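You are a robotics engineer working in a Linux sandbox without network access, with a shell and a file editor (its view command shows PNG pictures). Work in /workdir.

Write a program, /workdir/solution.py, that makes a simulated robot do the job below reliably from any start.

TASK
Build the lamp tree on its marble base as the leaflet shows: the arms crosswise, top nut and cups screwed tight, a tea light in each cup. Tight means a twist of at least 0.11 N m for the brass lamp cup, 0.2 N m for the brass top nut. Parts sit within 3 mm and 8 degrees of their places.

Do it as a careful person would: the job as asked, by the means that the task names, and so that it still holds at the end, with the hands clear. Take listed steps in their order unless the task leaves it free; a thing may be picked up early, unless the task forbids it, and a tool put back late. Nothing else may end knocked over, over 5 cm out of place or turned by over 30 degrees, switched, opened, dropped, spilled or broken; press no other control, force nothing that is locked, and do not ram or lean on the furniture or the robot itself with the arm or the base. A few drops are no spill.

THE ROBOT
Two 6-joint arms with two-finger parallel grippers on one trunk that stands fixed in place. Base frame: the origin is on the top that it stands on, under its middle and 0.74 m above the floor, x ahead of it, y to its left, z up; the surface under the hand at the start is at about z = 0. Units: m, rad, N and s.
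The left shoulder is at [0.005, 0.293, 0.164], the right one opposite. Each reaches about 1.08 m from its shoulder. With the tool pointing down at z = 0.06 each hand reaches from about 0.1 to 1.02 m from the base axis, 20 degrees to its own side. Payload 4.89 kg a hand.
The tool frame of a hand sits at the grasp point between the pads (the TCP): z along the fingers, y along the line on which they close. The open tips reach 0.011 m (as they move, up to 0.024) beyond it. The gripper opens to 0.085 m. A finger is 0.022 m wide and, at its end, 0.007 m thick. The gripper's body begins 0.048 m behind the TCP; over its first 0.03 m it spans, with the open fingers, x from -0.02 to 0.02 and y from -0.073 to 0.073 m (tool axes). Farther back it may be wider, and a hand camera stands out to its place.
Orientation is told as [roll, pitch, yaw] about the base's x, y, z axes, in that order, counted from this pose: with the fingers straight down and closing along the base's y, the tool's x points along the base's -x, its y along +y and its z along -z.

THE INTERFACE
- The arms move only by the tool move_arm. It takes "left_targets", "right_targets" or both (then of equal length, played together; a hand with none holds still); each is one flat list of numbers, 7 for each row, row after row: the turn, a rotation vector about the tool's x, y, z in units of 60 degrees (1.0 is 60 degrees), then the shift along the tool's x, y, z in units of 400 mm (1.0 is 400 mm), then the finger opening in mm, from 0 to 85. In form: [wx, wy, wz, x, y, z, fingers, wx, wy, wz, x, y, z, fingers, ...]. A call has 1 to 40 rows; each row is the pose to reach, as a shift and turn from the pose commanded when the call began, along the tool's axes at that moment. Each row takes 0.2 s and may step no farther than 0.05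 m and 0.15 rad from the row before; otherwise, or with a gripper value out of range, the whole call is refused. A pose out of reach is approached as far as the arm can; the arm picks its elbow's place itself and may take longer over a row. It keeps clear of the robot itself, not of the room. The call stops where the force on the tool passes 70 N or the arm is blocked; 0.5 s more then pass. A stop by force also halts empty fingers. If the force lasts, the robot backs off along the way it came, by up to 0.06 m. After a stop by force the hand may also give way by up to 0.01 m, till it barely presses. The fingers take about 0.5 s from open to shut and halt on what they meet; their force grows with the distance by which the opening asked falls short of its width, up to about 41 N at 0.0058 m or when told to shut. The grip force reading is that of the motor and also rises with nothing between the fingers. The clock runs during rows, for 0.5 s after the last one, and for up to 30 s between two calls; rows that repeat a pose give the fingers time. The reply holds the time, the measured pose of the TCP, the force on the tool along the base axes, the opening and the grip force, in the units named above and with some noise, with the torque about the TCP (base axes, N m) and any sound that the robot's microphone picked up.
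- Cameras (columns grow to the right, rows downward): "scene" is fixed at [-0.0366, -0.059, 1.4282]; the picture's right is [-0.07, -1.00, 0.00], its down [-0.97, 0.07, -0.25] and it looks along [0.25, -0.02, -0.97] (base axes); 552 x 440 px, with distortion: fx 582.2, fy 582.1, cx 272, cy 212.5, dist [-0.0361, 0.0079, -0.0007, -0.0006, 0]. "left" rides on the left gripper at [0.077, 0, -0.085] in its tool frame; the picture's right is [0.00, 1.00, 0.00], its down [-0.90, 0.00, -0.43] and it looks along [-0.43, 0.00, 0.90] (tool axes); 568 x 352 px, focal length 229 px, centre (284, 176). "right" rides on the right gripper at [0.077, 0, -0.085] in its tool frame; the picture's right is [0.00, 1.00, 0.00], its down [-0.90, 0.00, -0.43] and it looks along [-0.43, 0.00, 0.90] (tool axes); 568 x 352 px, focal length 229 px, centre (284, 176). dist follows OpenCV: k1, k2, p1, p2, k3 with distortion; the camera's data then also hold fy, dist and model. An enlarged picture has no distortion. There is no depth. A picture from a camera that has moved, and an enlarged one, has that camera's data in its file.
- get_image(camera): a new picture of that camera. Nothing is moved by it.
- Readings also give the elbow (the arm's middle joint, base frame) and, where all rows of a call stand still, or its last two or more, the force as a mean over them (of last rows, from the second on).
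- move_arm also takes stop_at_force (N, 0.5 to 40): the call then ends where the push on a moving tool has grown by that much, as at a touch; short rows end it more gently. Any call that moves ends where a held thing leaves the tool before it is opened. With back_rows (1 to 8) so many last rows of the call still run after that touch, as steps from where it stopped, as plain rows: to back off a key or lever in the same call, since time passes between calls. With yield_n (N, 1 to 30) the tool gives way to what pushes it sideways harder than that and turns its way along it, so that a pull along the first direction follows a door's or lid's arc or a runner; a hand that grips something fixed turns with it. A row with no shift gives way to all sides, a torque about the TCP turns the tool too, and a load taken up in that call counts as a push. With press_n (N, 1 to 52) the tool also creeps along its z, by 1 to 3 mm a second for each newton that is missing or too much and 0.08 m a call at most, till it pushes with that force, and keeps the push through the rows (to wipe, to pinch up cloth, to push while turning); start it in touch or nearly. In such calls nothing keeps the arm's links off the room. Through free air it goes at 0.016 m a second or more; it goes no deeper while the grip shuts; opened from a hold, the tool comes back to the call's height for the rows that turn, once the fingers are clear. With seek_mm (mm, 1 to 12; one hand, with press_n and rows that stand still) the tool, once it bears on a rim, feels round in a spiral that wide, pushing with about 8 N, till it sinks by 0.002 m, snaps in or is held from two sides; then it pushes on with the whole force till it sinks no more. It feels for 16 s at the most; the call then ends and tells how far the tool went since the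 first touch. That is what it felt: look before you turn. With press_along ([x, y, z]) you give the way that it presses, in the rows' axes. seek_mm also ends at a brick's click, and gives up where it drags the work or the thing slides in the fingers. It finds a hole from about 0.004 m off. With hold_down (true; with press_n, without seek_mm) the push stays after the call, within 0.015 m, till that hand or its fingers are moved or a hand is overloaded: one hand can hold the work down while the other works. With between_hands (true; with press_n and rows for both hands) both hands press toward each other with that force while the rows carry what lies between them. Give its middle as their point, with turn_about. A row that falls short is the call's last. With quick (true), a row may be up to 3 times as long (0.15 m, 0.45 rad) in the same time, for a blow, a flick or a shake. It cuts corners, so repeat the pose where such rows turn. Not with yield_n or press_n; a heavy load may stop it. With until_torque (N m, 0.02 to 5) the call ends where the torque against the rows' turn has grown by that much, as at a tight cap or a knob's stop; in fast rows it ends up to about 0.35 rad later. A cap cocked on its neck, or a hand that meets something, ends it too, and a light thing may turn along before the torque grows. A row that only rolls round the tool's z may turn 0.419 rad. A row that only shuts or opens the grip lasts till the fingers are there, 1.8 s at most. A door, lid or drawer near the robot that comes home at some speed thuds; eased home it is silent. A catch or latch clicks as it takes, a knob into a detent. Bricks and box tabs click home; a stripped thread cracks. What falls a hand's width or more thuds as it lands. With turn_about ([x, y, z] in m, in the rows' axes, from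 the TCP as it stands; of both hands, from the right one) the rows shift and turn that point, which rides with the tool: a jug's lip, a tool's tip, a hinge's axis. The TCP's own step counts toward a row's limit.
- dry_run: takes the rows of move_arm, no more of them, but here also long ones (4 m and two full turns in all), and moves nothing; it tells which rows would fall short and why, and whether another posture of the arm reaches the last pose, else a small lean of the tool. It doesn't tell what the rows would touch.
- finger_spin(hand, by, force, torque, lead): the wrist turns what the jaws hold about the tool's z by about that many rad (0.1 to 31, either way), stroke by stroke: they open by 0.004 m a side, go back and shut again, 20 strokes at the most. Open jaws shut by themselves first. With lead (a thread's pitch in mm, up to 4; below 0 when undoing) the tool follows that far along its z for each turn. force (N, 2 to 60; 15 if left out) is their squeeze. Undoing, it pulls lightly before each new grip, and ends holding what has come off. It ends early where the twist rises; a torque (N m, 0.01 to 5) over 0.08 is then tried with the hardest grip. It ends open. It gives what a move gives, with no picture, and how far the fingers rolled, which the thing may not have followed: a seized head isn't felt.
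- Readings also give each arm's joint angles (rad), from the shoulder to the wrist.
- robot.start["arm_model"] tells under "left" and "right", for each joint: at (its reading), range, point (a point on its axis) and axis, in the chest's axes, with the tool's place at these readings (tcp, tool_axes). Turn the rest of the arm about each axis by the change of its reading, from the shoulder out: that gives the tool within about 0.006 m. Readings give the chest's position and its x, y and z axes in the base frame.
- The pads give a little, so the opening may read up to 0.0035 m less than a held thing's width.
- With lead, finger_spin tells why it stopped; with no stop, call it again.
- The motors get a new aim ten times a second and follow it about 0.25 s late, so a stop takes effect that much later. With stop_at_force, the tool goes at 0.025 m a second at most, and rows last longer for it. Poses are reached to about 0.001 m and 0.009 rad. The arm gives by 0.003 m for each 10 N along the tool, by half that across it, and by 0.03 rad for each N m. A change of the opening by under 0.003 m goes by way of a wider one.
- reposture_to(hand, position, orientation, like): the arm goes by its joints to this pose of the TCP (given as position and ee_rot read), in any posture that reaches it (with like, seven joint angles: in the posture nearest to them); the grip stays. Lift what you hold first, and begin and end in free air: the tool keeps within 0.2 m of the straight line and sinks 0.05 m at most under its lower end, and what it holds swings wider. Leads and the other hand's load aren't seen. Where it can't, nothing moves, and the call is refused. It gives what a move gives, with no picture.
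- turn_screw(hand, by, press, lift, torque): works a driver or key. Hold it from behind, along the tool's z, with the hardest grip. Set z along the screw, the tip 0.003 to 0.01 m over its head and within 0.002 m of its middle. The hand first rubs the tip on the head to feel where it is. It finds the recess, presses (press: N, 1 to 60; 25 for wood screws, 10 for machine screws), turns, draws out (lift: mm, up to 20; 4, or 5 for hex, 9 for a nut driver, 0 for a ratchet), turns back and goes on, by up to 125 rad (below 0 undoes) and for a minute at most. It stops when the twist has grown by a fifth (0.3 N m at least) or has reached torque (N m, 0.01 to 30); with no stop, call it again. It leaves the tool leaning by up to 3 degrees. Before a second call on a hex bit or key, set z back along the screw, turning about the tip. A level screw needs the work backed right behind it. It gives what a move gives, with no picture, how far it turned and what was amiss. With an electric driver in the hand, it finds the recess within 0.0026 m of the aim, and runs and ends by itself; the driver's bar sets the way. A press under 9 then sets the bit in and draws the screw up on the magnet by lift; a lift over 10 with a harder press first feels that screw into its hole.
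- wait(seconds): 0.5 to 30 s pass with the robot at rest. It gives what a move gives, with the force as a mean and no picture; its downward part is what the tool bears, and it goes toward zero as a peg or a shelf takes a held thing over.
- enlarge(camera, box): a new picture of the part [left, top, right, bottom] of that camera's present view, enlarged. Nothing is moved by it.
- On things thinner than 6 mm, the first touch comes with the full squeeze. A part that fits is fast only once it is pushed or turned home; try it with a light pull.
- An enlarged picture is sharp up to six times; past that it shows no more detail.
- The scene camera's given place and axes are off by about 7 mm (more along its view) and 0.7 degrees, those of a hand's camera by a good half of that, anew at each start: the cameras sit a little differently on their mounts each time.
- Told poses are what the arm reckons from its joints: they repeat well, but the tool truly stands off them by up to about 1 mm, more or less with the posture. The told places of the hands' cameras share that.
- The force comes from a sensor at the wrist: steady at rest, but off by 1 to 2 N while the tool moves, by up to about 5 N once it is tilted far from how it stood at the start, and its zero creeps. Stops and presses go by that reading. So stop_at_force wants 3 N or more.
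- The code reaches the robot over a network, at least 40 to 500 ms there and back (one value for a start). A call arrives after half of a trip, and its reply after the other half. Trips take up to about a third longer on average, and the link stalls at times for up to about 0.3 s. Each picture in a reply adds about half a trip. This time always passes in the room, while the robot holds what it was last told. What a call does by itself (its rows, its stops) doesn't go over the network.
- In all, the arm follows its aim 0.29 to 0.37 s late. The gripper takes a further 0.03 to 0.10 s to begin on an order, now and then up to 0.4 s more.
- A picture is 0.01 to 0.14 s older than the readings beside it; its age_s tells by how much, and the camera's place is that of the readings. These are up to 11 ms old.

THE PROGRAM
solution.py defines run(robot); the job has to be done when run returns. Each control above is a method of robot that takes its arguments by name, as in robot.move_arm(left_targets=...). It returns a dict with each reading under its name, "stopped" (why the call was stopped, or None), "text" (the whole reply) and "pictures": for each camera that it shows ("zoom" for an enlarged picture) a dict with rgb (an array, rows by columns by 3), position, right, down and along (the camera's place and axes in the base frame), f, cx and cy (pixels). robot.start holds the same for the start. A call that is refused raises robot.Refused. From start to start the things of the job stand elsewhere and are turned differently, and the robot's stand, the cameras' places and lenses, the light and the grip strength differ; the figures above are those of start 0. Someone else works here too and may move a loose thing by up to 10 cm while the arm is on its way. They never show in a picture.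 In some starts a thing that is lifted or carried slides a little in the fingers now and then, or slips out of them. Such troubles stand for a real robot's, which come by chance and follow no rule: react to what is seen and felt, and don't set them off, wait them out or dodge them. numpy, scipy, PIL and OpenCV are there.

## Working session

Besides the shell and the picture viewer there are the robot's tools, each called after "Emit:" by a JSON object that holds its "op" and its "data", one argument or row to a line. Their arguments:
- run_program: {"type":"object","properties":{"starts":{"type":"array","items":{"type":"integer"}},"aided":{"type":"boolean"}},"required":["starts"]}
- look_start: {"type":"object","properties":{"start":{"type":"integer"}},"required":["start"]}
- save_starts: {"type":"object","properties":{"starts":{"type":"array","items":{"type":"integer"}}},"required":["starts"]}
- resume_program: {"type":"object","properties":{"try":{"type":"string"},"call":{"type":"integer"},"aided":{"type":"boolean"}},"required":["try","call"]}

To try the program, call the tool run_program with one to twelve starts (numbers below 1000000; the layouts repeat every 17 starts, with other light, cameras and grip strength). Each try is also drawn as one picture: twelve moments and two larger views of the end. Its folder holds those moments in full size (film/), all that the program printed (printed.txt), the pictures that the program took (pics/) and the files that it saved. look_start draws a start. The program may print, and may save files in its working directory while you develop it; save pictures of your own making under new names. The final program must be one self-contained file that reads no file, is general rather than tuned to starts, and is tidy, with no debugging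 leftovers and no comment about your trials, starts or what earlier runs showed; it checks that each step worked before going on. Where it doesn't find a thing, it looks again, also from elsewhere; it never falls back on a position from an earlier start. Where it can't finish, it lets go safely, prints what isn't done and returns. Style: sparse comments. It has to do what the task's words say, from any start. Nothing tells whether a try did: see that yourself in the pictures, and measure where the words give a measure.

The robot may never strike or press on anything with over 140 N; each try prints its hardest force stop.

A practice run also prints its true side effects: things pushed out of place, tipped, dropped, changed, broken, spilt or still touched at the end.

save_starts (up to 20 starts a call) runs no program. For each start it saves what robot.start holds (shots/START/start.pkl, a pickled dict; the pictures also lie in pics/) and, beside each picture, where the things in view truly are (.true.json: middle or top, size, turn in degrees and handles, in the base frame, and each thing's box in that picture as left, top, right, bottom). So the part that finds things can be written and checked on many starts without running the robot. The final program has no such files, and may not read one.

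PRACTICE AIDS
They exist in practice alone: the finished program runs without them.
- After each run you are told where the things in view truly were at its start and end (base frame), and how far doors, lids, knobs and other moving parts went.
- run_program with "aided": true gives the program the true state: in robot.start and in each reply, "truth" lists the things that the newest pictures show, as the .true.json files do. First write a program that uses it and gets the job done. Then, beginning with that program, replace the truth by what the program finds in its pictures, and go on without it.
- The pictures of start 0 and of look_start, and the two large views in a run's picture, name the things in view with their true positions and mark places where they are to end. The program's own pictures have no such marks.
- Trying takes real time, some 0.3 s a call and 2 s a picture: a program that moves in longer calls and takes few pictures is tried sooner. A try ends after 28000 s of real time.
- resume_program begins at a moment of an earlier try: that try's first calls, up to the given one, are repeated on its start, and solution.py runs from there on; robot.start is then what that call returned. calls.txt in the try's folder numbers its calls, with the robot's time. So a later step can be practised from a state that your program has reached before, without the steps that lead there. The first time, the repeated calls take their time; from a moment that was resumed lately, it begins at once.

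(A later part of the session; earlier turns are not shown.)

```bash
cd /workdir && ls -la src dev && wc -l src/* && cat src/a_head.py src/b_body.py src/c_parts.py src/d_plan.py
```

```text
dev:
total 168
drwxr-xr-x 2 agent agent 4096 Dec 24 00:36 .
drwxr-xr-x 8 agent agent 4096 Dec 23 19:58 ..
-rw-r--r-- 1 agent agent 4561 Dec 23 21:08 dbg.py
-rw-r--r-- 1 agent agent 1377 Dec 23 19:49 e1.py
-rw-r--r-- 1 agent agent 1108 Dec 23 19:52 e2.py
-rw-r--r-- 1 agent agent 5544 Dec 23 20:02 e3.py
-rw-r--r-- 1 agent agent 1285 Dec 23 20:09 e4.py
-rw-r--r-- 1 agent agent 1583 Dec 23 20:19 e5.py
-rw-r--r-- 1 agent agent 3760 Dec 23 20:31 e6.py
-rw-r--r-- 1 agent agent 3929 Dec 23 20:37 e7.py
-rw-r--r-- 1 agent agent 1532 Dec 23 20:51 e8.py
-rw-r--r-- 1 agent agent  116 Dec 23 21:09 ed.py
-rw-r--r-- 1 agent agent 3890 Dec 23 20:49 feas.py
-rw-r--r-- 1 agent agent  630 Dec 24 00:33 ins.py
-rw-r--r-- 1 agent agent  723 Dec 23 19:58 load.py
-rwxr-xr-x 1 agent agent   68 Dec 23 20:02 mk.sh
-rw-r--r-- 1 agent agent 5275 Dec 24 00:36 mock.py
-rw-r--r-- 1 agent agent  218 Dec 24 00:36 mock2.py
-rw-r--r-- 1 agent agent  273 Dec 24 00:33 r1.py
-rw-r--r-- 1 agent agent 1054 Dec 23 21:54 r2.py
-rw-r--r-- 1 agent agent 2467 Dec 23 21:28 r3.py
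-rw-r--r-- 1 agent agent 4669 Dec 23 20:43 shape.py
-rw-r--r-- 1 agent agent  654 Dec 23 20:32 sheet.py
-rw-r--r-- 1 agent agent 1543 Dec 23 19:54 t1.py
-rw-r--r-- 1 agent agent 1637 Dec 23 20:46 t10.py
-rw-r--r-- 1 agent agent 1250 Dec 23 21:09 t11.py
-rw-r--r-- 1 agent agent 1220 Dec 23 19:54 t2.py
-rw-r--r-- 1 agent agent 1300 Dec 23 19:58 t3.py
-rw-r--r-- 1 agent agent  460 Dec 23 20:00 t4.py
-rw-r--r-- 1 agent agent  299 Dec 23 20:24 t5.py
-rw-r--r-- 1 agent agent  723 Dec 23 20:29 t6.py
-rw-r--r-- 1 agent agent  469 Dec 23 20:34 t7.py
-rw-r--r-- 1 agent agent 1174 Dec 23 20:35 t8.py
-rw-r--r-- 1 agent agent 1107 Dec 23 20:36 t9.py
-rw-r--r-- 1 agent agent  742 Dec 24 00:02 tt.py
-rw-r--r-- 1 agent agent 2135 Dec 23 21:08 vis.py
-rw-r--r-- 1 agent agent  885 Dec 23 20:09 xh.py
-rw-r--r-- 1 agent agent 3018 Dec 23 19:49 xlib.py

src:
total 116
drwxr-xr-x 2 agent agent  4096 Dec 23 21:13 .
drwxr-xr-x 8 agent agent  4096 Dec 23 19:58 ..
-rw-r--r-- 1 agent agent  1349 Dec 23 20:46 a_head.py
-rw-r--r-- 1 agent agent  5571 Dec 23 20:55 b_body.py
-rw-r--r-- 1 agent agent  8681 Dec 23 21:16 c_parts.py
-rw-r--r-- 1 agent agent  6100 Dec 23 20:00 d_plan.py
-rw-r--r-- 1 agent agent 13301 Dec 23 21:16 e_sight.py
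-rw-r--r-- 1 agent agent  5344 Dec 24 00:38 f_find.py
-rw-r--r-- 1 agent agent  7301 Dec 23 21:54 g_rig.py
-rw-r--r-- 1 agent agent  4101 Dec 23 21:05 h_table.py
-rw-r--r-- 1 agent agent  4087 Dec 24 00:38 i_scene.py
-rw-r--r-- 1 agent agent  3324 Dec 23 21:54 j_hold.py
-rw-r--r-- 1 agent agent  7007 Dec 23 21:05 k_move.py
-rw-r--r-- 1 agent agent  8096 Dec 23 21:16 l_handle.py
-rw-r--r-- 1 agent agent 11128 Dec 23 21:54 m_build.py
   52 src/a_head.py
   96 src/b_body.py
  159 src/c_parts.py
  127 src/d_plan.py
  255 src/e_sight.py
   99 src/f_find.py
  175 src/g_rig.py
   71 src/h_table.py
   85 src/i_scene.py
   77 src/j_hold.py
  139 src/k_move.py
  151 src/l_handle.py
  204 src/m_build.py
 1690 total
"""Builds the lamp tree: red bead, long arm, green bead, short arm, top nut, four cups, four tea lights."""
from collections import namedtuple
from functools import cached_property
from itertools import product

import cv2
import numpy as np
from scipy import ndimage
from scipy.spatial.transform import Rotation

UP = np.array([0.0, 0.0, 1.0])
DOWNWARD = np.diag([-1.0, 1.0, -1.0])
MIRROR = np.array([1.0, -1.0, 1.0])


class Trouble(Exception):
    """A step did not work out."""


def turn(vector):
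    return Rotation.from_rotvec(vector).as_matrix()


def turn_vector(matrix):
    return Rotation.from_matrix(matrix).as_rotvec()


def about_z(angle):
    return turn(np.multiply.outer(angle, UP))


def wrap(angle, period=2 * np.pi):
    return (angle + period / 2) % period - period / 2


def unit(v):
    return v / np.maximum(np.linalg.norm(v, axis=-1, keepdims=True), 1e-12)


def heading(frame):
    return np.arctan2(frame[1, 0], frame[0, 0])


def tool_frame(yaw, tilt):
    """A negative tilt leans the hand away from its camera, which brings the camera over the fingers."""
    return about_z(yaw) @ turn(np.multiply.outer(tilt, [0.0, -1.0, 0.0])) @ DOWNWARD


def yaw_and_tilt(frame):
    yaw = np.arctan2(-frame[0, 1], frame[1, 1])
    ahead = frame[:2, 2] @ [np.cos(yaw), np.sin(yaw)]
    return yaw, np.arctan2(ahead, -frame[2, 2])


# ---------------------------------------------------------------- the robot's body

SHOULDER_OUT, FOREARM_OUT, WRIST_OUT = 0.138, 0.007, 0.134
UPPER_ARM, FOREARM, WRIST_LINK, TOOL_LENGTH = 0.425, 0.392, 0.1, 0.242
MAST = np.array([[0, 0, 0.02, 0.055], [0, 0, 0.06, 0.05], [0.025, 0, 0.1, 0.045], [-0.04, 0, 0.1, 0.045],
                 [-0.09, 0, 0.1, 0.045]] + [[-0.28 * h, 0, 0.11 + h, 0.03] for h in np.arange(0.03, 1.0, 0.035)])


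def fingertip(opening):
    """How far the fingertips reach beyond the TCP."""
    return np.sqrt(0.057 ** 2 - (opening / 2 - 0.0055) ** 2) - 0.0323


def hand_balls(opening):
    """Balls (x, y, z, radius) in the tool frame that cover the gripper and its camera."""
    tip, half = fingertip(opening), opening / 2
    balls = [[0, 0, -0.135, 0.043], [0, 0, -0.1, 0.043], [-0.032, 0, -0.088, 0.022],
             [0.052, 0, -0.103, 0.012], [0.083, 0, -0.098, 0.024], [0, 0, -0.068, 0.023]]
    for s in (-1, 1):
        balls += [[0, s * 0.028, -0.07, 0.024], [0, s * 0.054, -0.066, 0.022],
                  [0, s * (half / 2 + 0.037), tip / 2 - 0.056, 0.018],
                  [0, s * (half + 0.004), tip - 0.05, 0.015], [0, s * (half + 0.02), tip - 0.052, 0.015]]
        balls += [[x, s * (half + 0.004 + 0.1 * back), tip - back, 0.006 + 0.05 * back]
                  for x in (-0.006, 0.006) for back in (0.006, 0.018, 0.03)]
    return np.array(balls)


class Arm:
    """Kinematics of one arm, elbow up and wrist outward; the left arm mirrors the right."""

    def __init__(self, name, start):
        model = start["arm_model"][name]
        self.name = name
        self.flip = MIRROR if name == "left" else np.ones(3)
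        self.shoulder = (np.array(model["point"][0]) + [0, 0, start["chest position"][2]]) * self.flip
        self.limits = np.delete(np.array(model["range"]), 2, axis=0)

    def solve(self, place, frame):
        """Joint angles for tool poses; NaN where a pose is out of reach or near a limit."""
        frame = frame * self.flip[:, None] * self.flip
        x, z = frame[..., 0], frame[..., 2]
        wrist = place * self.flip - TOOL_LENGTH * z - self.shoulder
        with np.errstate(invalid="ignore"):
            reach = np.sqrt(wrist[..., 0] ** 2 + wrist[..., 1] ** 2 - WRIST_OUT ** 2)
            pan = np.arctan2(wrist[..., 1], wrist[..., 0]) - np.arctan2(WRIST_OUT, reach)
            ahead, inward = self._plane(pan)
            bend = np.arccos(np.sum(z * inward, -1))
            pitch = np.arctan2(-np.sum(z * ahead, -1), -z[..., 2])
            link = np.cos(pitch)[..., None] * ahead - np.sin(pitch)[..., None] * UP
            a, b = reach - WRIST_LINK * np.cos(pitch), wrist[..., 2] + WRIST_LINK * np.sin(pitch)
            elbow = np.arccos((a * a + b * b - UPPER_ARM ** 2 - FOREARM ** 2) / (2 * UPPER_ARM * FOREARM))
            lift = np.arctan2(a, b) - np.arctan2(FOREARM * np.sin(elbow), UPPER_ARM + FOREARM * np.cos(elbow))
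            roll = np.arctan2(-np.sum(x * np.cross(z, link), -1), -np.sum(x * link, -1))
            q = np.stack([pan, lift, elbow, lift + elbow - pitch, bend, roll], -1)
            good = ((q > self.limits[:, 0] + 0.06) & (q < self.limits[:, 1] - 0.06)).all(-1)
            good &= (reach > 0.08) & (elbow > 0.25) & (np.sin(bend) > 0.35)
        return np.where(good[..., None], q, np.nan)

    @staticmethod
    def _plane(pan):
        c, s, zero = np.cos(pan), np.sin(pan), np.zeros_like(pan)
        return np.stack([c, s, zero], -1), np.stack([-s, c, zero], -1)

    def link_balls(self, q):
        """Centres (poses, balls, 3) and radii of balls that cover the links, from the foot to the wrist."""
        ahead, inward = self._plane(q[:, 0])

        def slanted(angle):
            return np.sin(angle)[:, None] * ahead + np.cos(angle)[:, None] * UP

        upper, fore = slanted(q[:, 1]), slanted(q[:, 1] + q[:, 2])
        pitch = q[:, 1] + q[:, 2] - q[:, 3]
        link = slanted(pitch + np.pi / 2)
        tool = np.cos(q[:, 4:5]) * inward - np.sin(q[:, 4:5]) * slanted(pitch)
        shoulder = self.shoulder + 0 * ahead
        elbow = shoulder + UPPER_ARM * upper
        knuckle = elbow + FOREARM * fore
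        wrist = knuckle + WRIST_OUT * inward
        balls = [(shoulder + h * UP, r) for h, r in ((-0.15, 0.078), (-0.1, 0.066), (-0.05, 0.064), (0.01, 0.068))]
        balls += [(shoulder + d * inward, r) for d, r in ((0.06, 0.063), (0.11, 0.064), (0.15, 0.07))]
        balls += [(shoulder + SHOULDER_OUT * inward + d * upper, 0.056) for d in np.linspace(0.07, 0.355, 7)]
        balls += [(elbow + d * inward, r) for d, r in ((0.15, 0.07), (0.09, 0.064), (0.03, 0.063))]
        balls += [(elbow + FOREARM_OUT * inward + d * fore, r)
                  for d, r in zip(np.linspace(0.04, 0.35, 9), [0.054, 0.048] + [0.043] * 7)]
        balls += [(knuckle + d * inward, r) for d, r in ((-0.015, 0.05), (0.04, 0.043), (0.085, 0.043))]
        balls += [(wrist + d * link, r) for d, r in ((-0.017, 0.048), (0.025, 0.043), (0.06, 0.043))]
        balls += [(wrist + WRIST_LINK * link + d * tool, r) for d, r in ((-0.017, 0.048), (0.03, 0.043), (0.07, 0.043))]
        return np.stack([c for c, _ in balls], 1) * self.flip, np.array([r for _, r in balls])

    def balls(self, place, frame, opening, q=None):
        """Balls (x, y, z, radius) in the base frame that cover the whole arm."""
        centres, radii = self.link_balls((self.solve(place, frame) if q is None else q)[None])
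        tool = hand_balls(opening)
        return np.vstack([np.c_[centres[0], radii], np.c_[place + tool[:, :3] @ frame.T, tool[:, 3]]])


# ---------------------------------------------------------------- shapes (origin at the middle of the foot)

class Solid:
    """A profile of (distance from the axis, height), swept round a circle or, with half sizes, round a rectangle.

    A hollow one hides nothing; one without spacing shows no edges.
    """

    GRID = 0.0001

    def __init__(self, profile, half=None, at=(0, 0, 0), hollow=False, spacing=0.0013):
        self.profile = profile = np.array(profile, float) / 1000
        self.half, self.at, self.hollow = half and np.array(half) / 1000, np.array(at) / 1000, hollow
        if half:
            signs = np.array([[1, 1], [-1, 1], [-1, -1], [1, -1]])
            flat = signs * (self.half + profile[:, :1, None])
        else:
            angles = np.arange(48) * np.pi / 24
            flat = profile[:, :1, None] * np.c_[np.cos(angles), np.sin(angles)]
        self.rings = self.at + np.dstack([flat, np.broadcast_to(profile[:, 1:], flat.shape[:2])])
        self._list_edges(spacing)
        self.low = profile.min(0) - 3 * self.GRID
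        cells = np.round((profile - self.low) / self.GRID).astype(np.int32)
        section = cv2.fillPoly(np.zeros(cells.max(0)[::-1] + 4, np.uint8), [cells], 1)
        self.section = cv2.erode(section, np.ones((5, 5)), borderValue=0).astype(bool)

    def _list_edges(self, spacing):
        corner = self.rings
        beside = np.roll(corner, -1, 1)
        normal = unit(np.cross(beside[1:] - corner[:-1], corner[1:] - beside[:-1]))
        below, above = np.concatenate([normal[-1:], normal]), np.concatenate([normal, normal[:1]])
        groups = [(corner[1:-1], beside[1:-1], below[1:-1], above[1:-1]), (corner[:-1], corner[1:], np.roll(normal, 1, 1), normal)]
        first, last, one, other = (np.concatenate([group[i].reshape(-1, 3) for group in groups]) for i in range(4))
        ends = np.cumsum(np.linalg.norm(last - first, axis=1))
        marks = np.arange(spacing / 2, ends[-1], spacing) if spacing else np.zeros(0)
        edge = np.searchsorted(ends, marks)
        self.points = last[edge] - (ends[edge] - marks)[:, None] * unit(last - first)[edge]
        self.tangents, self.faces = unit(last - first)[edge], np.stack([one[edge], other[edge]])
        self.crease = (self.faces[0] * self.faces[1]).sum(1) < np.cos(0.6)

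    def edges(self, eye):
        """Points and directions of the creases and outlines that face the eye."""
        facing = (self.faces * (eye - self.points)).sum(2) > 0
        shown = (facing[0] != facing[1]) | (facing[0] & self.crease)
        return self.points[shown], self.tangents[shown]

    def blocks(self, starts, rays):
        """Which of the rays run through the solid."""
        with np.errstate(divide="ignore", invalid="ignore"):
            bounds = (np.array([self.rings.min((0, 1)), self.rings.max((0, 1))])[:, None] - starts) / rays
        enters, leaves = np.maximum(bounds.min(0).max(1), 0.0006), bounds.max(0).min(1)
        crossing = (enters < leaves) & (not self.hollow)
        steps = enters[crossing, None] + (leaves - enters)[crossing, None] * np.linspace(0, 1, 40)
        crossing[crossing] = self.contains(starts[crossing, None] + steps[..., None] * rays[crossing, None]).any(1)
        return crossing

    def contains(self, points):
        x, y, z = np.moveaxis(points - self.at, -1, 0)
        out = np.hypot(x, y) if self.half is None else np.maximum(abs(x) - self.half[0], abs(y) - self.half[1])
        rows, columns = self.section.shape
        row = np.clip((z - self.low[1]) / self.GRID + 0.5, 0, rows - 1).astype(int)
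        return self.section[row, np.clip((out - self.low[0]) / self.GRID + 0.5, 6 * (self.low[0] < 0), columns - 1).astype(int)]


def block(half, height, spacing):
    """A box; sizes in mm. Rounded edges show a little below the true top."""
    return Solid([(-min(half), 0), (0, 0), (0, height), (-min(half), height)], half, spacing=spacing)


def bead(girth, height, neck=12.0, collar=3.5, band=2.0, proud=0.15):
    """A barrel with a collar at each end and a band round its middle; sizes in mm."""
    middle, sag = height / 2, girth - proud - neck
    arc = ((middle - collar) ** 2 + sag ** 2) / (2 * sag)
    belly = [(neck + sag - arc + np.sqrt(arc ** 2 - (z - middle) ** 2), z) for z in np.linspace(collar, middle - band, 6)]
    lower = [(8.8, middle), (8.85, 1.05), (9.9, 0), (13.5, 0), (13.5, collar), *belly, (girth, middle - band)]
    return [Solid(lower + [(r, height - z) for r, z in lower[::-1]])]


def bar(half_length):
    stud = [(0, 15), (2.85, 15), (2.93, 22.2), (2.1, 23.1), (0, 23.1)]
    hole = Solid([(0.3, 14.9), (0, 14.9), (0, 14.85)], (6, 6), hollow=True)
    return [block((half_length + 0.1, 15.1), 14.2, 0.003), hole] + [
        Solid(stud, at=(side * (half_length - 16), 0, 0), spacing=0.0008) for side in (-1, 1)]


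SHAPES = {
    "base": [block((65.1, 65.1), 30.5, 0.005),
             Solid([(-5.9, 32), (0, 32), (0, 154.2), (-1.6, 156.2), (-5.9, 156.2)], (5.92, 5.92), spacing=0.0017),
             Solid([(0, 156.2), (3.9, 156.2), (3.9, 166.8), (3, 168.2), (0, 168.2)], spacing=0.001)],
    "red bead": bead(20.95, 40),
    "green bead": bead(17.9, 55),
    "long arm": bar(116),
    "short arm": bar(84),
    "top nut": [Solid([(0, 0), (13.45, 0), (13.5, 13.8), (6, 19), (8.9, 21.4), (10.15, 24), (10.4, 26.5), (9.9, 29.3), (8.4, 32),
                       (6, 34.1), (2.9, 35.5), (1.25, 45.6), (0, 46)])],
    "cup": [Solid([(0, 0), (12, 0), (12, 10), (22.3, 11), (22.55, 23), (20.75, 23), (20.4, 13), (0, 13)])],
    "tea light": [Solid([(0, 0), (19, 0), (19.05, 17.9), (0, 17.9)], spacing=None)] + [
        Solid([(rim, 17.85), (rim, 17.9), (0, 17.9)], hollow=True) for rim in (18.25, 19.05)],
}

HEIGHT = {kind: max(solid.rings[..., 2].max() for solid in solids) for kind, solids in SHAPES.items()}
WIDTH = {kind: 2 * solids[0].rings[..., 1].max() for kind, solids in SHAPES.items()}
BAR_REACH = {"long arm": 0.116, "short arm": 0.084}
SLAB_HALF, SLAB_TOP, POST_HALF, POST_TOP, TIP_TOP = 0.065, 0.032, 0.006, 0.156, 0.168
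BAR_HALF, BAR_TOP, STUD_INSET, CUP_FLOOR = 0.015, 0.015, 0.016, 0.013


def prism(middle, half=(0, 0), yaw=0.0, radius=0.0, low=0.0, high=0.0, slope=0.0):
    """An upright obstacle with rounded corners; with a slope it rises as a wedge along its x."""
    return [middle[0], middle[1], yaw, half[0], half[1], radius, low, high, slope]


class Part:
    def __init__(self, kind, place, frame=np.eye(3)):
        self.kind, self.place, self.frame = kind, np.array(place, float), np.array(frame, float)

    @property
    def upright(self):
        return self.frame[2, 2] > 0.95

    def copy(self):
        return Part(self.kind, self.place, self.frame)

    def at(self, points):
        return self.place + np.asarray(points, float) @ self.frame.T

    def surroundings(self, margin):
        points = self.at(np.vstack([solid.rings.reshape(-1, 3) for solid in SHAPES[self.kind]]))
        return points[:, None] + margin * np.array([[1, 0, 0], [0, 1, 0], [-1, 0, 0], [0, -1, 0]])

    def balls(self):
        """Balls (x, y, z, radius) in the part's own frame that cover it."""
        if self.kind in BAR_REACH:
            end = BAR_REACH[self.kind] - 0.009
            return np.array([[x, y, 0.009, 0.012] for x in np.linspace(-end, end, 15) for y in (-0.006, 0.006)])
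        radius, height = WIDTH[self.kind] / 2, HEIGHT[self.kind]
        if height > 1.2 * radius:
            return np.array([[0, 0, z, radius] for z in (0.75 * radius, height - 0.75 * radius)])
        ring = np.arange(8) * np.pi / 4
        return np.array([[(radius - 0.01) * np.cos(a), (radius - 0.01) * np.sin(a), height / 2, 0.012] for a in ring])

    def prisms(self):
        z, yaw = self.place[2], heading(self.frame)
        if self.kind == "base":
            return [prism(self.place, (SLAB_HALF, SLAB_HALF), yaw, high=z + SLAB_TOP),
                    prism(self.place, (POST_HALF, POST_HALF), yaw, high=z + TIP_TOP)]
        corners = self.at(np.vstack([solid.rings.reshape(-1, 3) for solid in SHAPES[self.kind][:1]]))
        low, high = corners[:, 2].min(), corners[:, 2].max()
        if self.kind in BAR_REACH:
            studs = [prism(self.stud(side), radius=0.003, low=high, high=high + 0.009) for side in (-1, 1)]
            return [prism(self.place, (BAR_REACH[self.kind], BAR_HALF), yaw, low=low, high=high + 0.001)] + studs
        middle = self.at([0, 0, HEIGHT[self.kind] / 2])
        radius = np.linalg.norm((corners - middle)[:, :2], axis=1).max()
        return [prism(middle, radius=radius, low=low, high=high)]

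    def stud(self, side):
        return self.at([side * (BAR_REACH[self.kind] - STUD_INSET), 0, BAR_TOP])


# ---------------------------------------------------------------- clearance and routes
# A pose is (x, y, z, yaw, tilt).

def gap_to_prisms(points, prisms):
    x, y, yaw, half_x, half_y, radius, low, high, slope = prisms.T.astype(np.float32)
    dx, dy, z = points[..., 0:1] - x, points[..., 1:2] - y, points[..., 2:3]
    u, v = dx * np.cos(yaw) + dy * np.sin(yaw), dy * np.cos(yaw) - dx * np.sin(yaw)
    flat = np.hypot(np.maximum(abs(u) - half_x, 0), np.maximum(abs(v) - half_y, 0)) - radius
    gap = np.hypot(np.maximum(flat, 0), np.maximum(np.maximum(low - z, z - high), 0))
    over_wedge = np.where(slope > 0, (z - slope * (u + half_x)) / np.hypot(1, slope), 0)
    return np.maximum(gap, over_wedge).min(-1)


def gap_to_balls(points, centres, radii):
    centres = centres.astype(np.float32)
    squares = (points ** 2).sum(-1)[..., None] + (centres ** 2).sum(-1)[..., None, :]
    squares -= 2 * points @ np.swapaxes(centres, -1, -2)
    return (np.sqrt(np.maximum(squares, 0)) - radii.astype(np.float32)).min(-1)


def between(a, b, step=0.015, angle=0.06):
    """Evenly spaced poses after a, up to and including b."""
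    a, b = np.asarray(a, float), np.asarray(b, float)
    count = np.ceil(max(np.linalg.norm(b[:3] - a[:3]) / step, np.linalg.norm(b[3:] - a[3:]) / angle, 1))
    return a + np.outer(np.arange(1, count + 1) / count, b - a)


class Space:
    """What one arm, with given balls at its tool, has to keep clear of."""

    LINK_MARGIN = 0.01

    def __init__(self, arm, tool_balls, prisms, balls, bounds):
        self.arm, self.tool_balls, self.balls, self.bounds = arm, tool_balls, balls, bounds
        self.prisms = np.array(prisms or [prism((9, 9))])

    def slack(self, poses):
        """The least clearance of each pose; -1 where it is out of reach."""
        poses = np.atleast_2d(poses)
        if len(poses) > 300:
            return np.concatenate([self.slack(poses[i:i + 300]) for i in range(0, len(poses), 300)])
        frames = tool_frame(poses[:, 3], poses[:, 4])
        q = self.arm.solve(poses[:, :3], frames)
        reached = ~np.isnan(q[:, 0])
        result = np.full(len(poses), -1.0)
        if not reached.any():
            return result
        links, link_radii = self.arm.link_balls(q[reached])
        tool = poses[reached, None, :3] + self.tool_balls[:, :3] @ np.swapaxes(frames[reached], 1, 2)
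        foot, trunk, wrist = 4, 17, 29
        points = np.concatenate([links[:, foot:], tool], 1).astype(np.float32)
        radii = np.concatenate([link_radii[foot:] + self.LINK_MARGIN, self.tool_balls[:, 3]])
        gap = np.minimum(gap_to_prisms(points, self.prisms), gap_to_balls(points, self.balls[:, :3], self.balls[:, 3]))
        right, left, back = self.bounds
        gap = np.minimum.reduce([gap, points[..., 1] - right, left - points[..., 1], back - points[..., 0]])
        gap = np.minimum(gap, points[..., 2] + np.where(radii < 0.013, 0.015, 0))
        outer = slice(wrist - foot, None)
        gap[:, outer] = np.minimum(gap[:, outer], gap_to_balls(points[:, outer], links[:, :trunk], link_radii[:trunk]))
        hand = slice(len(link_radii) - foot, None)
        gap[:, hand] = np.minimum(gap[:, hand], gap_to_balls(points[:, hand], links[:, :wrist], link_radii[:wrist]))
        result[reached] = (gap - radii).min(1)
        return result

    def route(self, start, goal, wanted=0.018):
        """Corner poses of a clear way from start to goal, or None."""
        start, goal = np.array(start, float), np.array(goal, float)
        first, last = self.slack([start, goal])
        if last < min(0, first) - 0.002 or last == -1:
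            return None
        short = wrap(goal[3] - start[3])
        goals = [np.r_[goal[:3], start[3] + way, goal[4]] for way in (short, short - np.copysign(2 * np.pi, short))]
        rolls = [self.arm.solve(p[:3], tool_frame(*p[3:]))[5] for p in (start, goal)]
        way = -(rolls[1] - rolls[0]) * self.arm.flip[1]
        goal = min(goals, key=lambda g: abs(g[3] - start[3] - way))

        def clear(a, b):
            poses = between(a, b)
            need = np.minimum.reduce([np.full(len(poses), wanted)] + [
                slack - 0.002 + 0.12 * np.linalg.norm(poses[:, :3] - end[:3], axis=1)
                for slack, end in ((first, start), (last, goal))])
            return bool((self.slack(poses) >= np.maximum(need, -0.5)).all())

        def lifted(pose, z):
            return np.r_[pose[:2], max(pose[2], z), pose[3:]]

        for z in (0, 0.1, 0.15, 0.2, 0.25, 0.3, 0.36):
            corners = [start, lifted(start, z), lifted(goal, z), goal]
            if all(clear(a, b) for a, b in zip(corners, corners[1:])):
                return shorten(corners, clear)
        corners = search_route(start, goal, clear)
        return shorten(corners, clear) if corners else None


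def shorten(corners, clear):
    kept, i = [], 0
    while i < len(corners) - 1:
        i = next(j for j in range(len(corners) - 1, i, -1) if j == i + 1 or clear(corners[i], corners[j]))
        kept.append(corners[i])
    return kept


def search_route(start, goal, clear):
    """Grows a random tree from either end until the two meet."""
    random = np.random.default_rng(0)
    scale = np.array([1, 1, 1, 0.12, 0.25])
    low = np.minimum(start, goal) - [0.15, 0.15, 0, 0.7, 0.3]
    high = np.maximum(start, goal) + [0.15, 0.15, 0.2, 0.7, 0.3]
    trees = [[[start]], [[goal]]]

    def nearest(tree, pose):
        return min(tree, key=lambda branch: np.linalg.norm((branch[-1] - pose) * scale))

    for attempt in range(1500):
        grown, other = trees[attempt % 2], trees[1 - attempt % 2]
        aim = random.uniform(low, high)
        branch = nearest(grown, aim)
        step = aim - branch[-1]
        tip = branch[-1] + step * min(1, 0.1 / np.linalg.norm(step * scale))
        if clear(branch[-1], tip):
            grown.append(branch + [tip])
            meeting = nearest(other, tip)
            if clear(tip, meeting[-1]):
                corners = grown[-1] + meeting[::-1]
                return corners[::-1] if attempt % 2 else corners
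    return None
```

```bash
cd /workdir && cat src/e_sight.py src/f_find.py
```

```text
# ---------------------------------------------------------------- pictures and edge fitting

def edge_strength(step):
    return step / (step + 0.15)


class Camera:
    """A hand's camera: where it sits in the tool frame, and the colour of the felt as it sees it."""

    def __init__(self, data, tool):
        place, frame = tool
        self.place = frame.T @ (data["position"] - place)
        self.axes = self.told_axes = frame.T @ np.c_[data["right"], data["down"], data["along"]]
        self.f, self.centre = data["f"], np.array([data["cx"], data["cy"]]) - 0.5
        self.size, self.felt = np.array(data["rgb"].shape[1::-1]), None


class View:
    """What a hand's camera sees from one pose, past the balls that cover the robot and past the part it holds."""

    def __init__(self, camera, tool, balls, held):
        self.camera, self.tool, self.held = camera, tool, held
        self.f, self.centre, self.size = camera.f, camera.centre, camera.size
        self.balls = balls[(balls[:, :3] - self.eye) @ self.axes[:, 2] > balls[:, 3] + 0.005]

    @property
    def eye(self):
        return self.tool[0] + self.tool[1] @ self.camera.place

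    @property
    def axes(self):
        return self.tool[1] @ self.camera.axes

    def project(self, points):
        local = (points - self.eye) @ self.axes
        return self.centre + self.f * local[..., :2] / np.maximum(local[..., 2:], 1e-3)

    def scale(self, point):
        return self.f / max((point - self.eye) @ self.axes[:, 2], 1e-3)

    def on_level(self, pixels, z):
        rays = np.concatenate([(pixels - self.centre) / self.f, np.ones_like(pixels[..., :1])], -1) @ self.axes.T
        return self.eye + rays * (z - self.eye[2]) / np.minimum(rays[..., 2:], -1e-3)

    def shows(self, points, parts=()):
        """Which points lie in the picture and are hidden neither by the robot nor by the parts."""
        pixels, rays = self.project(points), unit(self.eye - points)
        shown = ((pixels > 2) & (pixels < self.size - 3)).all(1)
        offsets = self.balls[:, :3] - points[:, None]
        along = np.maximum((offsets * rays[:, None]).sum(2), 0)
        shown &= ((offsets ** 2).sum(2) - along ** 2 > self.balls[:, 3] ** 2).all(1)
        for part in [*self.held, *parts]:
            for solid in SHAPES[part.kind]:
                shown[shown] = ~solid.blocks((points[shown] - part.place) @ part.frame, rays[shown] @ part.frame)
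        return shown


class Picture(View):
    def __init__(self, data, camera, place, balls, held):
        frame = np.c_[data["right"], data["down"], data["along"]] @ camera.told_axes.T
        super().__init__(camera, (place, turn(turn_vector(frame))), balls, held)
        self.f, self.centre = data["f"], np.array([data["cx"], data["cy"]]) - 0.5
        self.rgb = cv2.GaussianBlur(np.asarray(data["rgb"], np.float32), (0, 0), 0.8)
        self.size = np.array(self.rgb.shape[1::-1])

    def sample(self, pixels):
        grid = pixels.astype(np.float32)
        return cv2.remap(self.rgb, grid[..., 0], grid[..., 1], cv2.INTER_LINEAR, borderMode=cv2.BORDER_REPLICATE)

    def blot(self, pieces):
        """A mask of the convex hulls of some sets of points."""
        mask = np.zeros(self.rgb.shape[:2], np.uint8)
        for points in pieces:
            corners = np.clip(self.project(points.reshape(-1, 3)) * 16, -1e6, 1e6).astype(np.int32)
            cv2.fillConvexPoly(mask, cv2.convexHull(corners), 1, cv2.LINE_8, 4)
        return mask

    def silhouette(self, parts):
        return self.blot(part.at(solid.rings[i:i + 2]) for part in parts for solid in SHAPES[part.kind]
                         for i in range(len(solid.rings) - 1))

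    @cached_property
    def robot_mask(self):
        angles = np.arange(16) * np.pi / 8
        sight = unit(self.balls[:, :3] - self.eye)
        across = unit(np.cross(sight, self.axes[:, 1]))
        rims = across[:, None] * np.cos(angles)[:, None] + np.cross(sight, across)[:, None] * np.sin(angles)[:, None]
        return self.blot(self.balls[:, None, :3] + 1.05 * self.balls[:, None, 3:] * rims) > 0

    @cached_property
    def edge_maps(self):
        """The edge strength across each of eight directions."""
        down, right = np.gradient(self.rgb, axis=(0, 1)) / (self.rgb.mean(2, keepdims=True) + 30)
        angles = np.arange(8, dtype=np.float32) * np.pi / 8
        return [edge_strength(2 * np.linalg.norm(right * np.cos(a) + down * np.sin(a), axis=2)) for a in angles]

    def hidden(self, parts=()):
        """A mask of what the robot, its load and the parts cover."""
        return self.robot_mask | grown(self.silhouette([*self.held, *parts]), 2)

    @cached_property
    def colours(self):
        """For each pixel, the nearest of the known colours; hues count from the felt's."""
        logs = np.log(self.rgb + 6)
        hue = logs[..., [0, 2]] - logs[..., 1:2]
        if self.camera.felt is None:
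            greenish = hue[(hue[..., 0] < 0.02) & (hue[..., 1] < -0.08) & (self.rgb[..., 1] > 40)]
            self.camera.felt = np.median(greenish, 0)
            for _ in range(4):
                self.camera.felt = np.median(greenish[np.linalg.norm(greenish - self.camera.felt, axis=1) < 0.1], 0)
        hue = hue - self.camera.felt
        nearest = np.argmin([((hue - np.float32(tone)) ** 2).sum(2) for _, tone in TONES], 0)
        colours = np.array([colour for colour, _ in TONES], np.uint8)[nearest]
        colours[(self.rgb.max(2) < 32) & (colours <= WHITE)] = DARK
        return colours


class Edges:
    """The edges of some parts as one picture should show them."""

    def __init__(self, picture, parts, covers=()):
        self.picture, self.anchor = picture, parts[0]
        points, tangents = [], []
        for part in parts:
            for solid in SHAPES[part.kind]:
                at, along = solid.edges((picture.eye - part.place) @ part.frame)
                points.append(part.at(at))
                tangents.append(along @ part.frame.T)
        points, tangents = np.vstack(points), np.vstack(tangents)
        shown = picture.shows(points, [*parts, *covers])
        shown &= np.linalg.norm(np.cross(tangents, unit(picture.eye - points)), axis=1) > 0.15
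        self.points = (points[shown] - self.anchor.place) @ self.anchor.frame
        self.tangents = tangents[shown] @ self.anchor.frame

    def layout(self):
        """Places, pixels and picture normals of the edge points, and how a shift in space moves the pixels."""
        picture, points = self.picture, self.anchor.at(self.points)
        pixels = picture.project(points)
        along = unit(picture.project(points + 1e-4 * self.tangents @ self.anchor.frame.T) - pixels)
        rates = np.stack([picture.project(points + 1e-5 * axis) - pixels for axis in np.eye(3)], 2) / 1e-5
        return points, pixels, along[:, ::-1] * [1, -1], rates

    def contrast(self, pixels, normals, reach):
        """Offsets along the normals, and the edge strength at each."""
        offsets = np.arange(-np.ceil(reach) - 2, np.ceil(reach) + 2.1, 0.5)
        colours = self.picture.sample(pixels[:, None] + offsets[:, None] * normals[:, None])
        step = np.linalg.norm(colours[:, 4:] - colours[:, :-4], axis=2) / (colours[:, 2:-2].mean(2) + 30)
        return offsets[2:-2], edge_strength(step)

    def match(self, reach):
        """For each point: its place, the offset of the nearest good edge, the offset's rates and a weight."""
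        points, pixels, normals, rates = self.layout()
        rates = np.einsum("ni,nij->nj", normals, rates)
        scale = np.median(np.linalg.norm(rates, axis=1))
        reach = max(reach * scale, 1.5)
        offsets, strength = self.contrast(pixels, normals, reach)
        before, here, after = strength[:, :-2], strength[:, 1:-1], strength[:, 2:]
        merit = here * (here >= before) * (here > after) * np.exp(-(offsets[1:-1] / reach) ** 2)
        pick = np.arange(len(merit)), merit.argmax(1)
        bend = np.minimum(before[pick] - 2 * here[pick] + after[pick], -1e-6)
        found = offsets[1:-1][pick[1]] + np.clip(0.25 * (before[pick] - after[pick]) / bend, -0.25, 0.25)
        noise = np.hypot(0.4, 0.00015 * scale)
        weight = here[pick] ** 2 * (merit[pick] > 0) / (1 + (found / max(noise, reach / 3)) ** 2) ** 2
        return points, found / noise, rates / noise, weight

    def support(self):
        """The share of the points that lie on an edge of the picture."""
        _, offset, _, weight = self.match(0.0006)
        return np.mean((weight > 0.03) & (abs(offset) < 2))


def search_edges(sights, pivot, reach, axes):
    """The shift and turn, within reach, that brings most edges onto those of the pictures."""
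    random, tables = np.random.default_rng(0), []
    for edges in sights:
        points, pixels, normals, rates = (a[::1 + len(a) // 250] for a in edges.layout())
        slopes = np.concatenate([rates @ axes, np.cross((points - pivot)[:, None], rates) @ axes], 2) * reach
        extents = np.sqrt((np.einsum("ni,nij->nj", normals, slopes) ** 2).mean(0))
        direction = np.round(np.arctan2(normals[:, 1], normals[:, 0]) * 8 / np.pi).astype(int) % 8
        tables.append((edges.picture, pixels, direction, slopes, extents))
    best = np.zeros((1, 6))
    for spread, kept in ((1, 25), (0.25, 10), (0.1, 4), (0.03, 1)):
        trials = np.repeat(best, 1500 // len(best), 0)
        trials = np.vstack([best, np.clip(trials + spread * random.uniform(-1, 1, trials.shape), -1, 1)])
        merit = 0
        for picture, pixels, direction, slopes, extents in tables:
            blur = next(b for b in np.geomspace(0.5, 500, 40) if np.prod(np.maximum(spread * extents / b, 1)) < 300 / len(best) ** 0.5)
            strength = np.stack([cv2.GaussianBlur(layer, (0, 0), blur / 2) for layer in picture.edge_maps])
            at = np.clip(pixels[..., None] + slopes @ trials.T + 0.5, 0, picture.size[:, None] - 1).astype(int)
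            merit = merit + strength[direction[:, None], at[:, 1], at[:, 0]].sum(0)
        best = trials[np.argsort(-merit)[:kept]]
    return best[0] * reach


def move_together(parts, shift, spin=(0, 0, 0), pivot=None):
    pivot = parts[0].place if pivot is None else pivot
    for part in parts:
        part.place, part.frame = pivot + shift + turn(spin) @ (part.place - pivot), turn(spin) @ part.frame


def fit(parts, pictures, doubt, covers=(), axes=np.eye(3), pivot=None, camera_doubt=(0,) * 6):
    """Moves the parts, as one body, onto their edges in the pictures; returns how well they then agree (0 to 1).

    doubt tells how far off they may be: three shifts along the axes and three turns about them.
    With camera_doubt the camera's mount is fitted too.
    """
    anchor, camera = parts[0], pictures[0].camera
    pivot = np.zeros(3) if pivot is None else (pivot - anchor.place) @ anchor.frame
    firmness = 4 / np.maximum(np.r_[doubt, camera_doubt], 1e-7) ** 2
    total = np.zeros(12)

    def look():
        return [edges for edges in (Edges(picture, parts, covers) for picture in pictures) if len(edges.points) > 12]

    sights = look()
    if sights and not any(camera_doubt):
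        total[:6] = search_edges(sights, anchor.at(pivot), np.array(doubt), axes)
        move_together(parts, axes @ total[:3], axes @ total[3:6], anchor.at(pivot))
        sights = look()
    if not sights:
        return 0.0
    for width in (0.003, 0.002, 0.0015) * any(camera_doubt) + (0.001, 0.001, 0.0007, 0.0007, 0.0005, 0.0004, 0.0004):
        system, pull = np.diag(firmness), -firmness * total
        for edges in sights:
            points, offset, rates, weight = edges.match(width)
            frame, eye = edges.picture.tool[1], edges.picture.eye
            slopes = np.hstack([rates @ axes, np.cross(points - anchor.at(pivot), rates) @ axes,
                                -rates @ frame, -np.cross(points - eye, rates) @ frame])
            weight = weight * min(1, 200 / len(weight))
            system += slopes.T @ (slopes * weight[:, None])
            pull += slopes.T @ (offset * weight)
        step = np.linalg.solve(system, pull)
        total += step
        move_together(parts, axes @ step[:3], axes @ step[3:6], anchor.at(pivot))
        camera.place, camera.axes = camera.place + step[6:9], turn(step[9:]) @ camera.axes
    return np.average([edges.support() for edges in sights], weights=[len(edges.points) for edges in sights])


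def calibrate(base, pictures):
    """Finds the camera's true mount from pictures of the base at several rolls of the hand."""
    camera, seen = pictures[0].camera, []
    for picture in pictures:
        copy = base.copy()
        fit([copy], [picture], [0.02, 0.02, 0.012, 0, 0, 0.05])
        if fit([copy], [picture], [0.003, 0.003, 0.005, 0.01, 0.01, 0.02]) > 0.5:
            seen.append((picture, copy))
    if len(seen) < 3:
        return 0.0
    system = np.vstack([np.c_[np.eye(3)[:, :2], -picture.tool[1]] for picture, _ in seen])
    answer = np.linalg.lstsq(system, np.concatenate([copy.place for _, copy in seen]), rcond=None)[0]
    camera.place = camera.place + answer[2:]
    base.place, base.frame = np.r_[answer[:2], 0], about_z(heading(seen[0][1].frame))
    return fit([base], [picture for picture, _ in seen], [0.01, 0.01, 0, 0, 0, 0.05], camera_doubt=[0.008] * 3 + [0.01] * 3)


# ---------------------------------------------------------------- finding things

FELT, WHITE, BRASS, WOOD, RED, GREEN, OTHER, DARK = range(8)
TONES = [(FELT, (0, 0)), (FELT, (-0.1, -0.1)), (WHITE, (0.3, 0.16)), (WOOD, (0.53, -0.22)), (WOOD, (0.75, -0.3)),
         (BRASS, (0.6, -0.9)), (BRASS, (0.3, -0.8)), (RED, (1.5, 0.25)), (GREEN, (-0.6, -0.5)), (OTHER, (-0.2, 0.5))]
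COLOUR = {"base": WHITE, "red bead": RED, "green bead": GREEN, "long arm": WOOD, "short arm": WOOD,
          "top nut": BRASS, "cup": BRASS, "tea light": WHITE}


def grown(mask, pixels):
    size = 2 * int(round(pixels)) + 1
    return cv2.dilate(mask.astype(np.uint8), cv2.getStructuringElement(cv2.MORPH_ELLIPSE, (size, size))) > 0


def painted(picture, part):
    """Where the picture should show the part's own colour; sides that mirror the felt or lie in shade don't."""
    if COLOUR[part.kind] not in (WHITE, WOOD):
        return picture.silhouette([part]) > 0
    rings = part.at(SHAPES[part.kind][0].rings)
    return picture.blot([rings[1 if part.frame[2, 2] < -0.5 else 2]]) > 0


def filling(picture, part, hidden):
    """How well the part's outline is filled with its colour (0 to 1); 0 where too little of it shows."""
    core = painted(picture, part)
    colours = picture.colours[core & ~hidden & (picture.colours != DARK)]
    if len(colours) < max(0.3 * core.sum(), 20):
        return 0.0
    own = np.mean(colours == COLOUR[part.kind])
    return own + 0.7 * min(own, 1 - own - np.mean(colours == FELT))


def likeness(picture, part, hidden):
    """How well the picture's colours agree with the part standing free on the felt (0 to 1)."""
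    scale = picture.scale(part.place)
    near = grown(picture.silhouette([part]), max(1, 0.001 * scale))
    ring = picture.colours[grown(near, max(2, 0.004 * scale)) & ~near & ~hidden & (picture.colours != DARK)]
    if not len(ring):
        return 0.0
    return filling(picture, part, hidden) * np.mean(ring != COLOUR[part.kind]) * min(1, 1.6 * np.mean(ring == FELT))


def bare_share(picture, part, hidden):
    """How much felt shows where the part should be."""
    core = ndimage.binary_erosion(painted(picture, part))
    shown = core & ~hidden
    return (picture.colours[shown] == FELT).sum() / max(shown.sum(), 0.3 * core.sum(), 60)


def in_full_view(picture, part, hidden):
    pixels = picture.project(part.at(SHAPES[part.kind][0].rings))
    if not ((pixels > 2) & (pixels < picture.size - 3)).all():
        return False
    return not (grown(painted(picture, part), 2) & hidden).any()


def guesses(picture, kind, hidden):
    """Rough poses at which the picture's colours suggest a part of this kind."""
    mask = (picture.colours == COLOUR[kind]) & ~hidden
    mask = ndimage.binary_fill_holes(cv2.morphologyEx(mask.astype(np.uint8), cv2.MORPH_CLOSE, np.ones((3, 3))))
    mask = cv2.morphologyEx(mask.astype(np.uint8), cv2.MORPH_OPEN, np.ones((5, 5)))
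    solid = SHAPES[kind][0]
    level = max(map(tuple, solid.profile))[1]
    if solid.half is not None:
        for outline in cv2.findContours(mask, cv2.RETR_EXTERNAL, cv2.CHAIN_APPROX_SIMPLE)[0]:
            middle, sides, angle = cv2.minAreaRect(picture.on_level(outline[:, 0].astype(float), level)[:, :2].astype(np.float32))
            if (abs(np.sort(sides) - 2 * np.sort(solid.half)) < 0.026).all():
                yield Part(kind, [*middle, 0], about_z(np.radians(angle + 90 * (sides[1] > sides[0]))))
        return
    depth = cv2.distanceTransform(mask, cv2.DIST_L2, 5)
    peaks = np.argwhere((depth > 2.5) & (depth == ndimage.maximum_filter(depth, 9)))
    taken = []
    for row, column in sorted(peaks, key=lambda peak: -depth[tuple(peak)]):
        place = picture.on_level(np.array([column, row], float), level)
        size = depth[row, column] / picture.scale(place) / (WIDTH[kind] / 2)
        if 0.6 < size < 1.4 and all(np.linalg.norm(place - other) > 0.6 * WIDTH[kind] for other in taken):
            taken.append(place)
            yield Part(kind, [*place[:2], 0])


def slab_guess(picture, hidden):
    """The base at the place where a square of its size holds most white and is best ringed by felt; or None."""
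    cell = 0.003
    steps, near = np.arange(-150, 151) * cell, np.arange(-38, 39) * cell
    points = np.dstack(np.broadcast_arrays(picture.eye[0] + steps[:, None], picture.eye[1] + steps, SLAB_TOP))
    pixels = np.clip(picture.project(points), -9, 9999).astype(np.float32)
    evidence = ((picture.colours == WHITE).astype(np.float32) - (picture.colours == FELT)) * ~hidden
    evidence = cv2.remap(evidence, pixels[..., 0], pixels[..., 1], cv2.INTER_LINEAR)
    yaws, merits = np.arange(0, np.pi / 2, 0.06), []
    for c, s in zip(np.cos(yaws), np.sin(yaws)):
        out = np.maximum(abs(c * near[:, None] + s * near), abs(c * near - s * near[:, None])) - SLAB_HALF
        inside, ring = out < 0, (out > 0) & (out < 0.015)
        whiteness = cv2.filter2D(evidence, -1, inside / inside.sum(), borderType=cv2.BORDER_CONSTANT)
        frame = cv2.filter2D(evidence, -1, ring / -ring.sum(), borderType=cv2.BORDER_CONSTANT)
        merits.append(np.maximum(whiteness, 0) * np.maximum(frame, 0))
    yaw, row, column = np.unravel_index(np.argmax(merits), np.shape(merits))
    return Part("base", [*points[row, column, :2], 0], about_z(yaws[yaw])) if np.max(merits) > 0.12 else None
```

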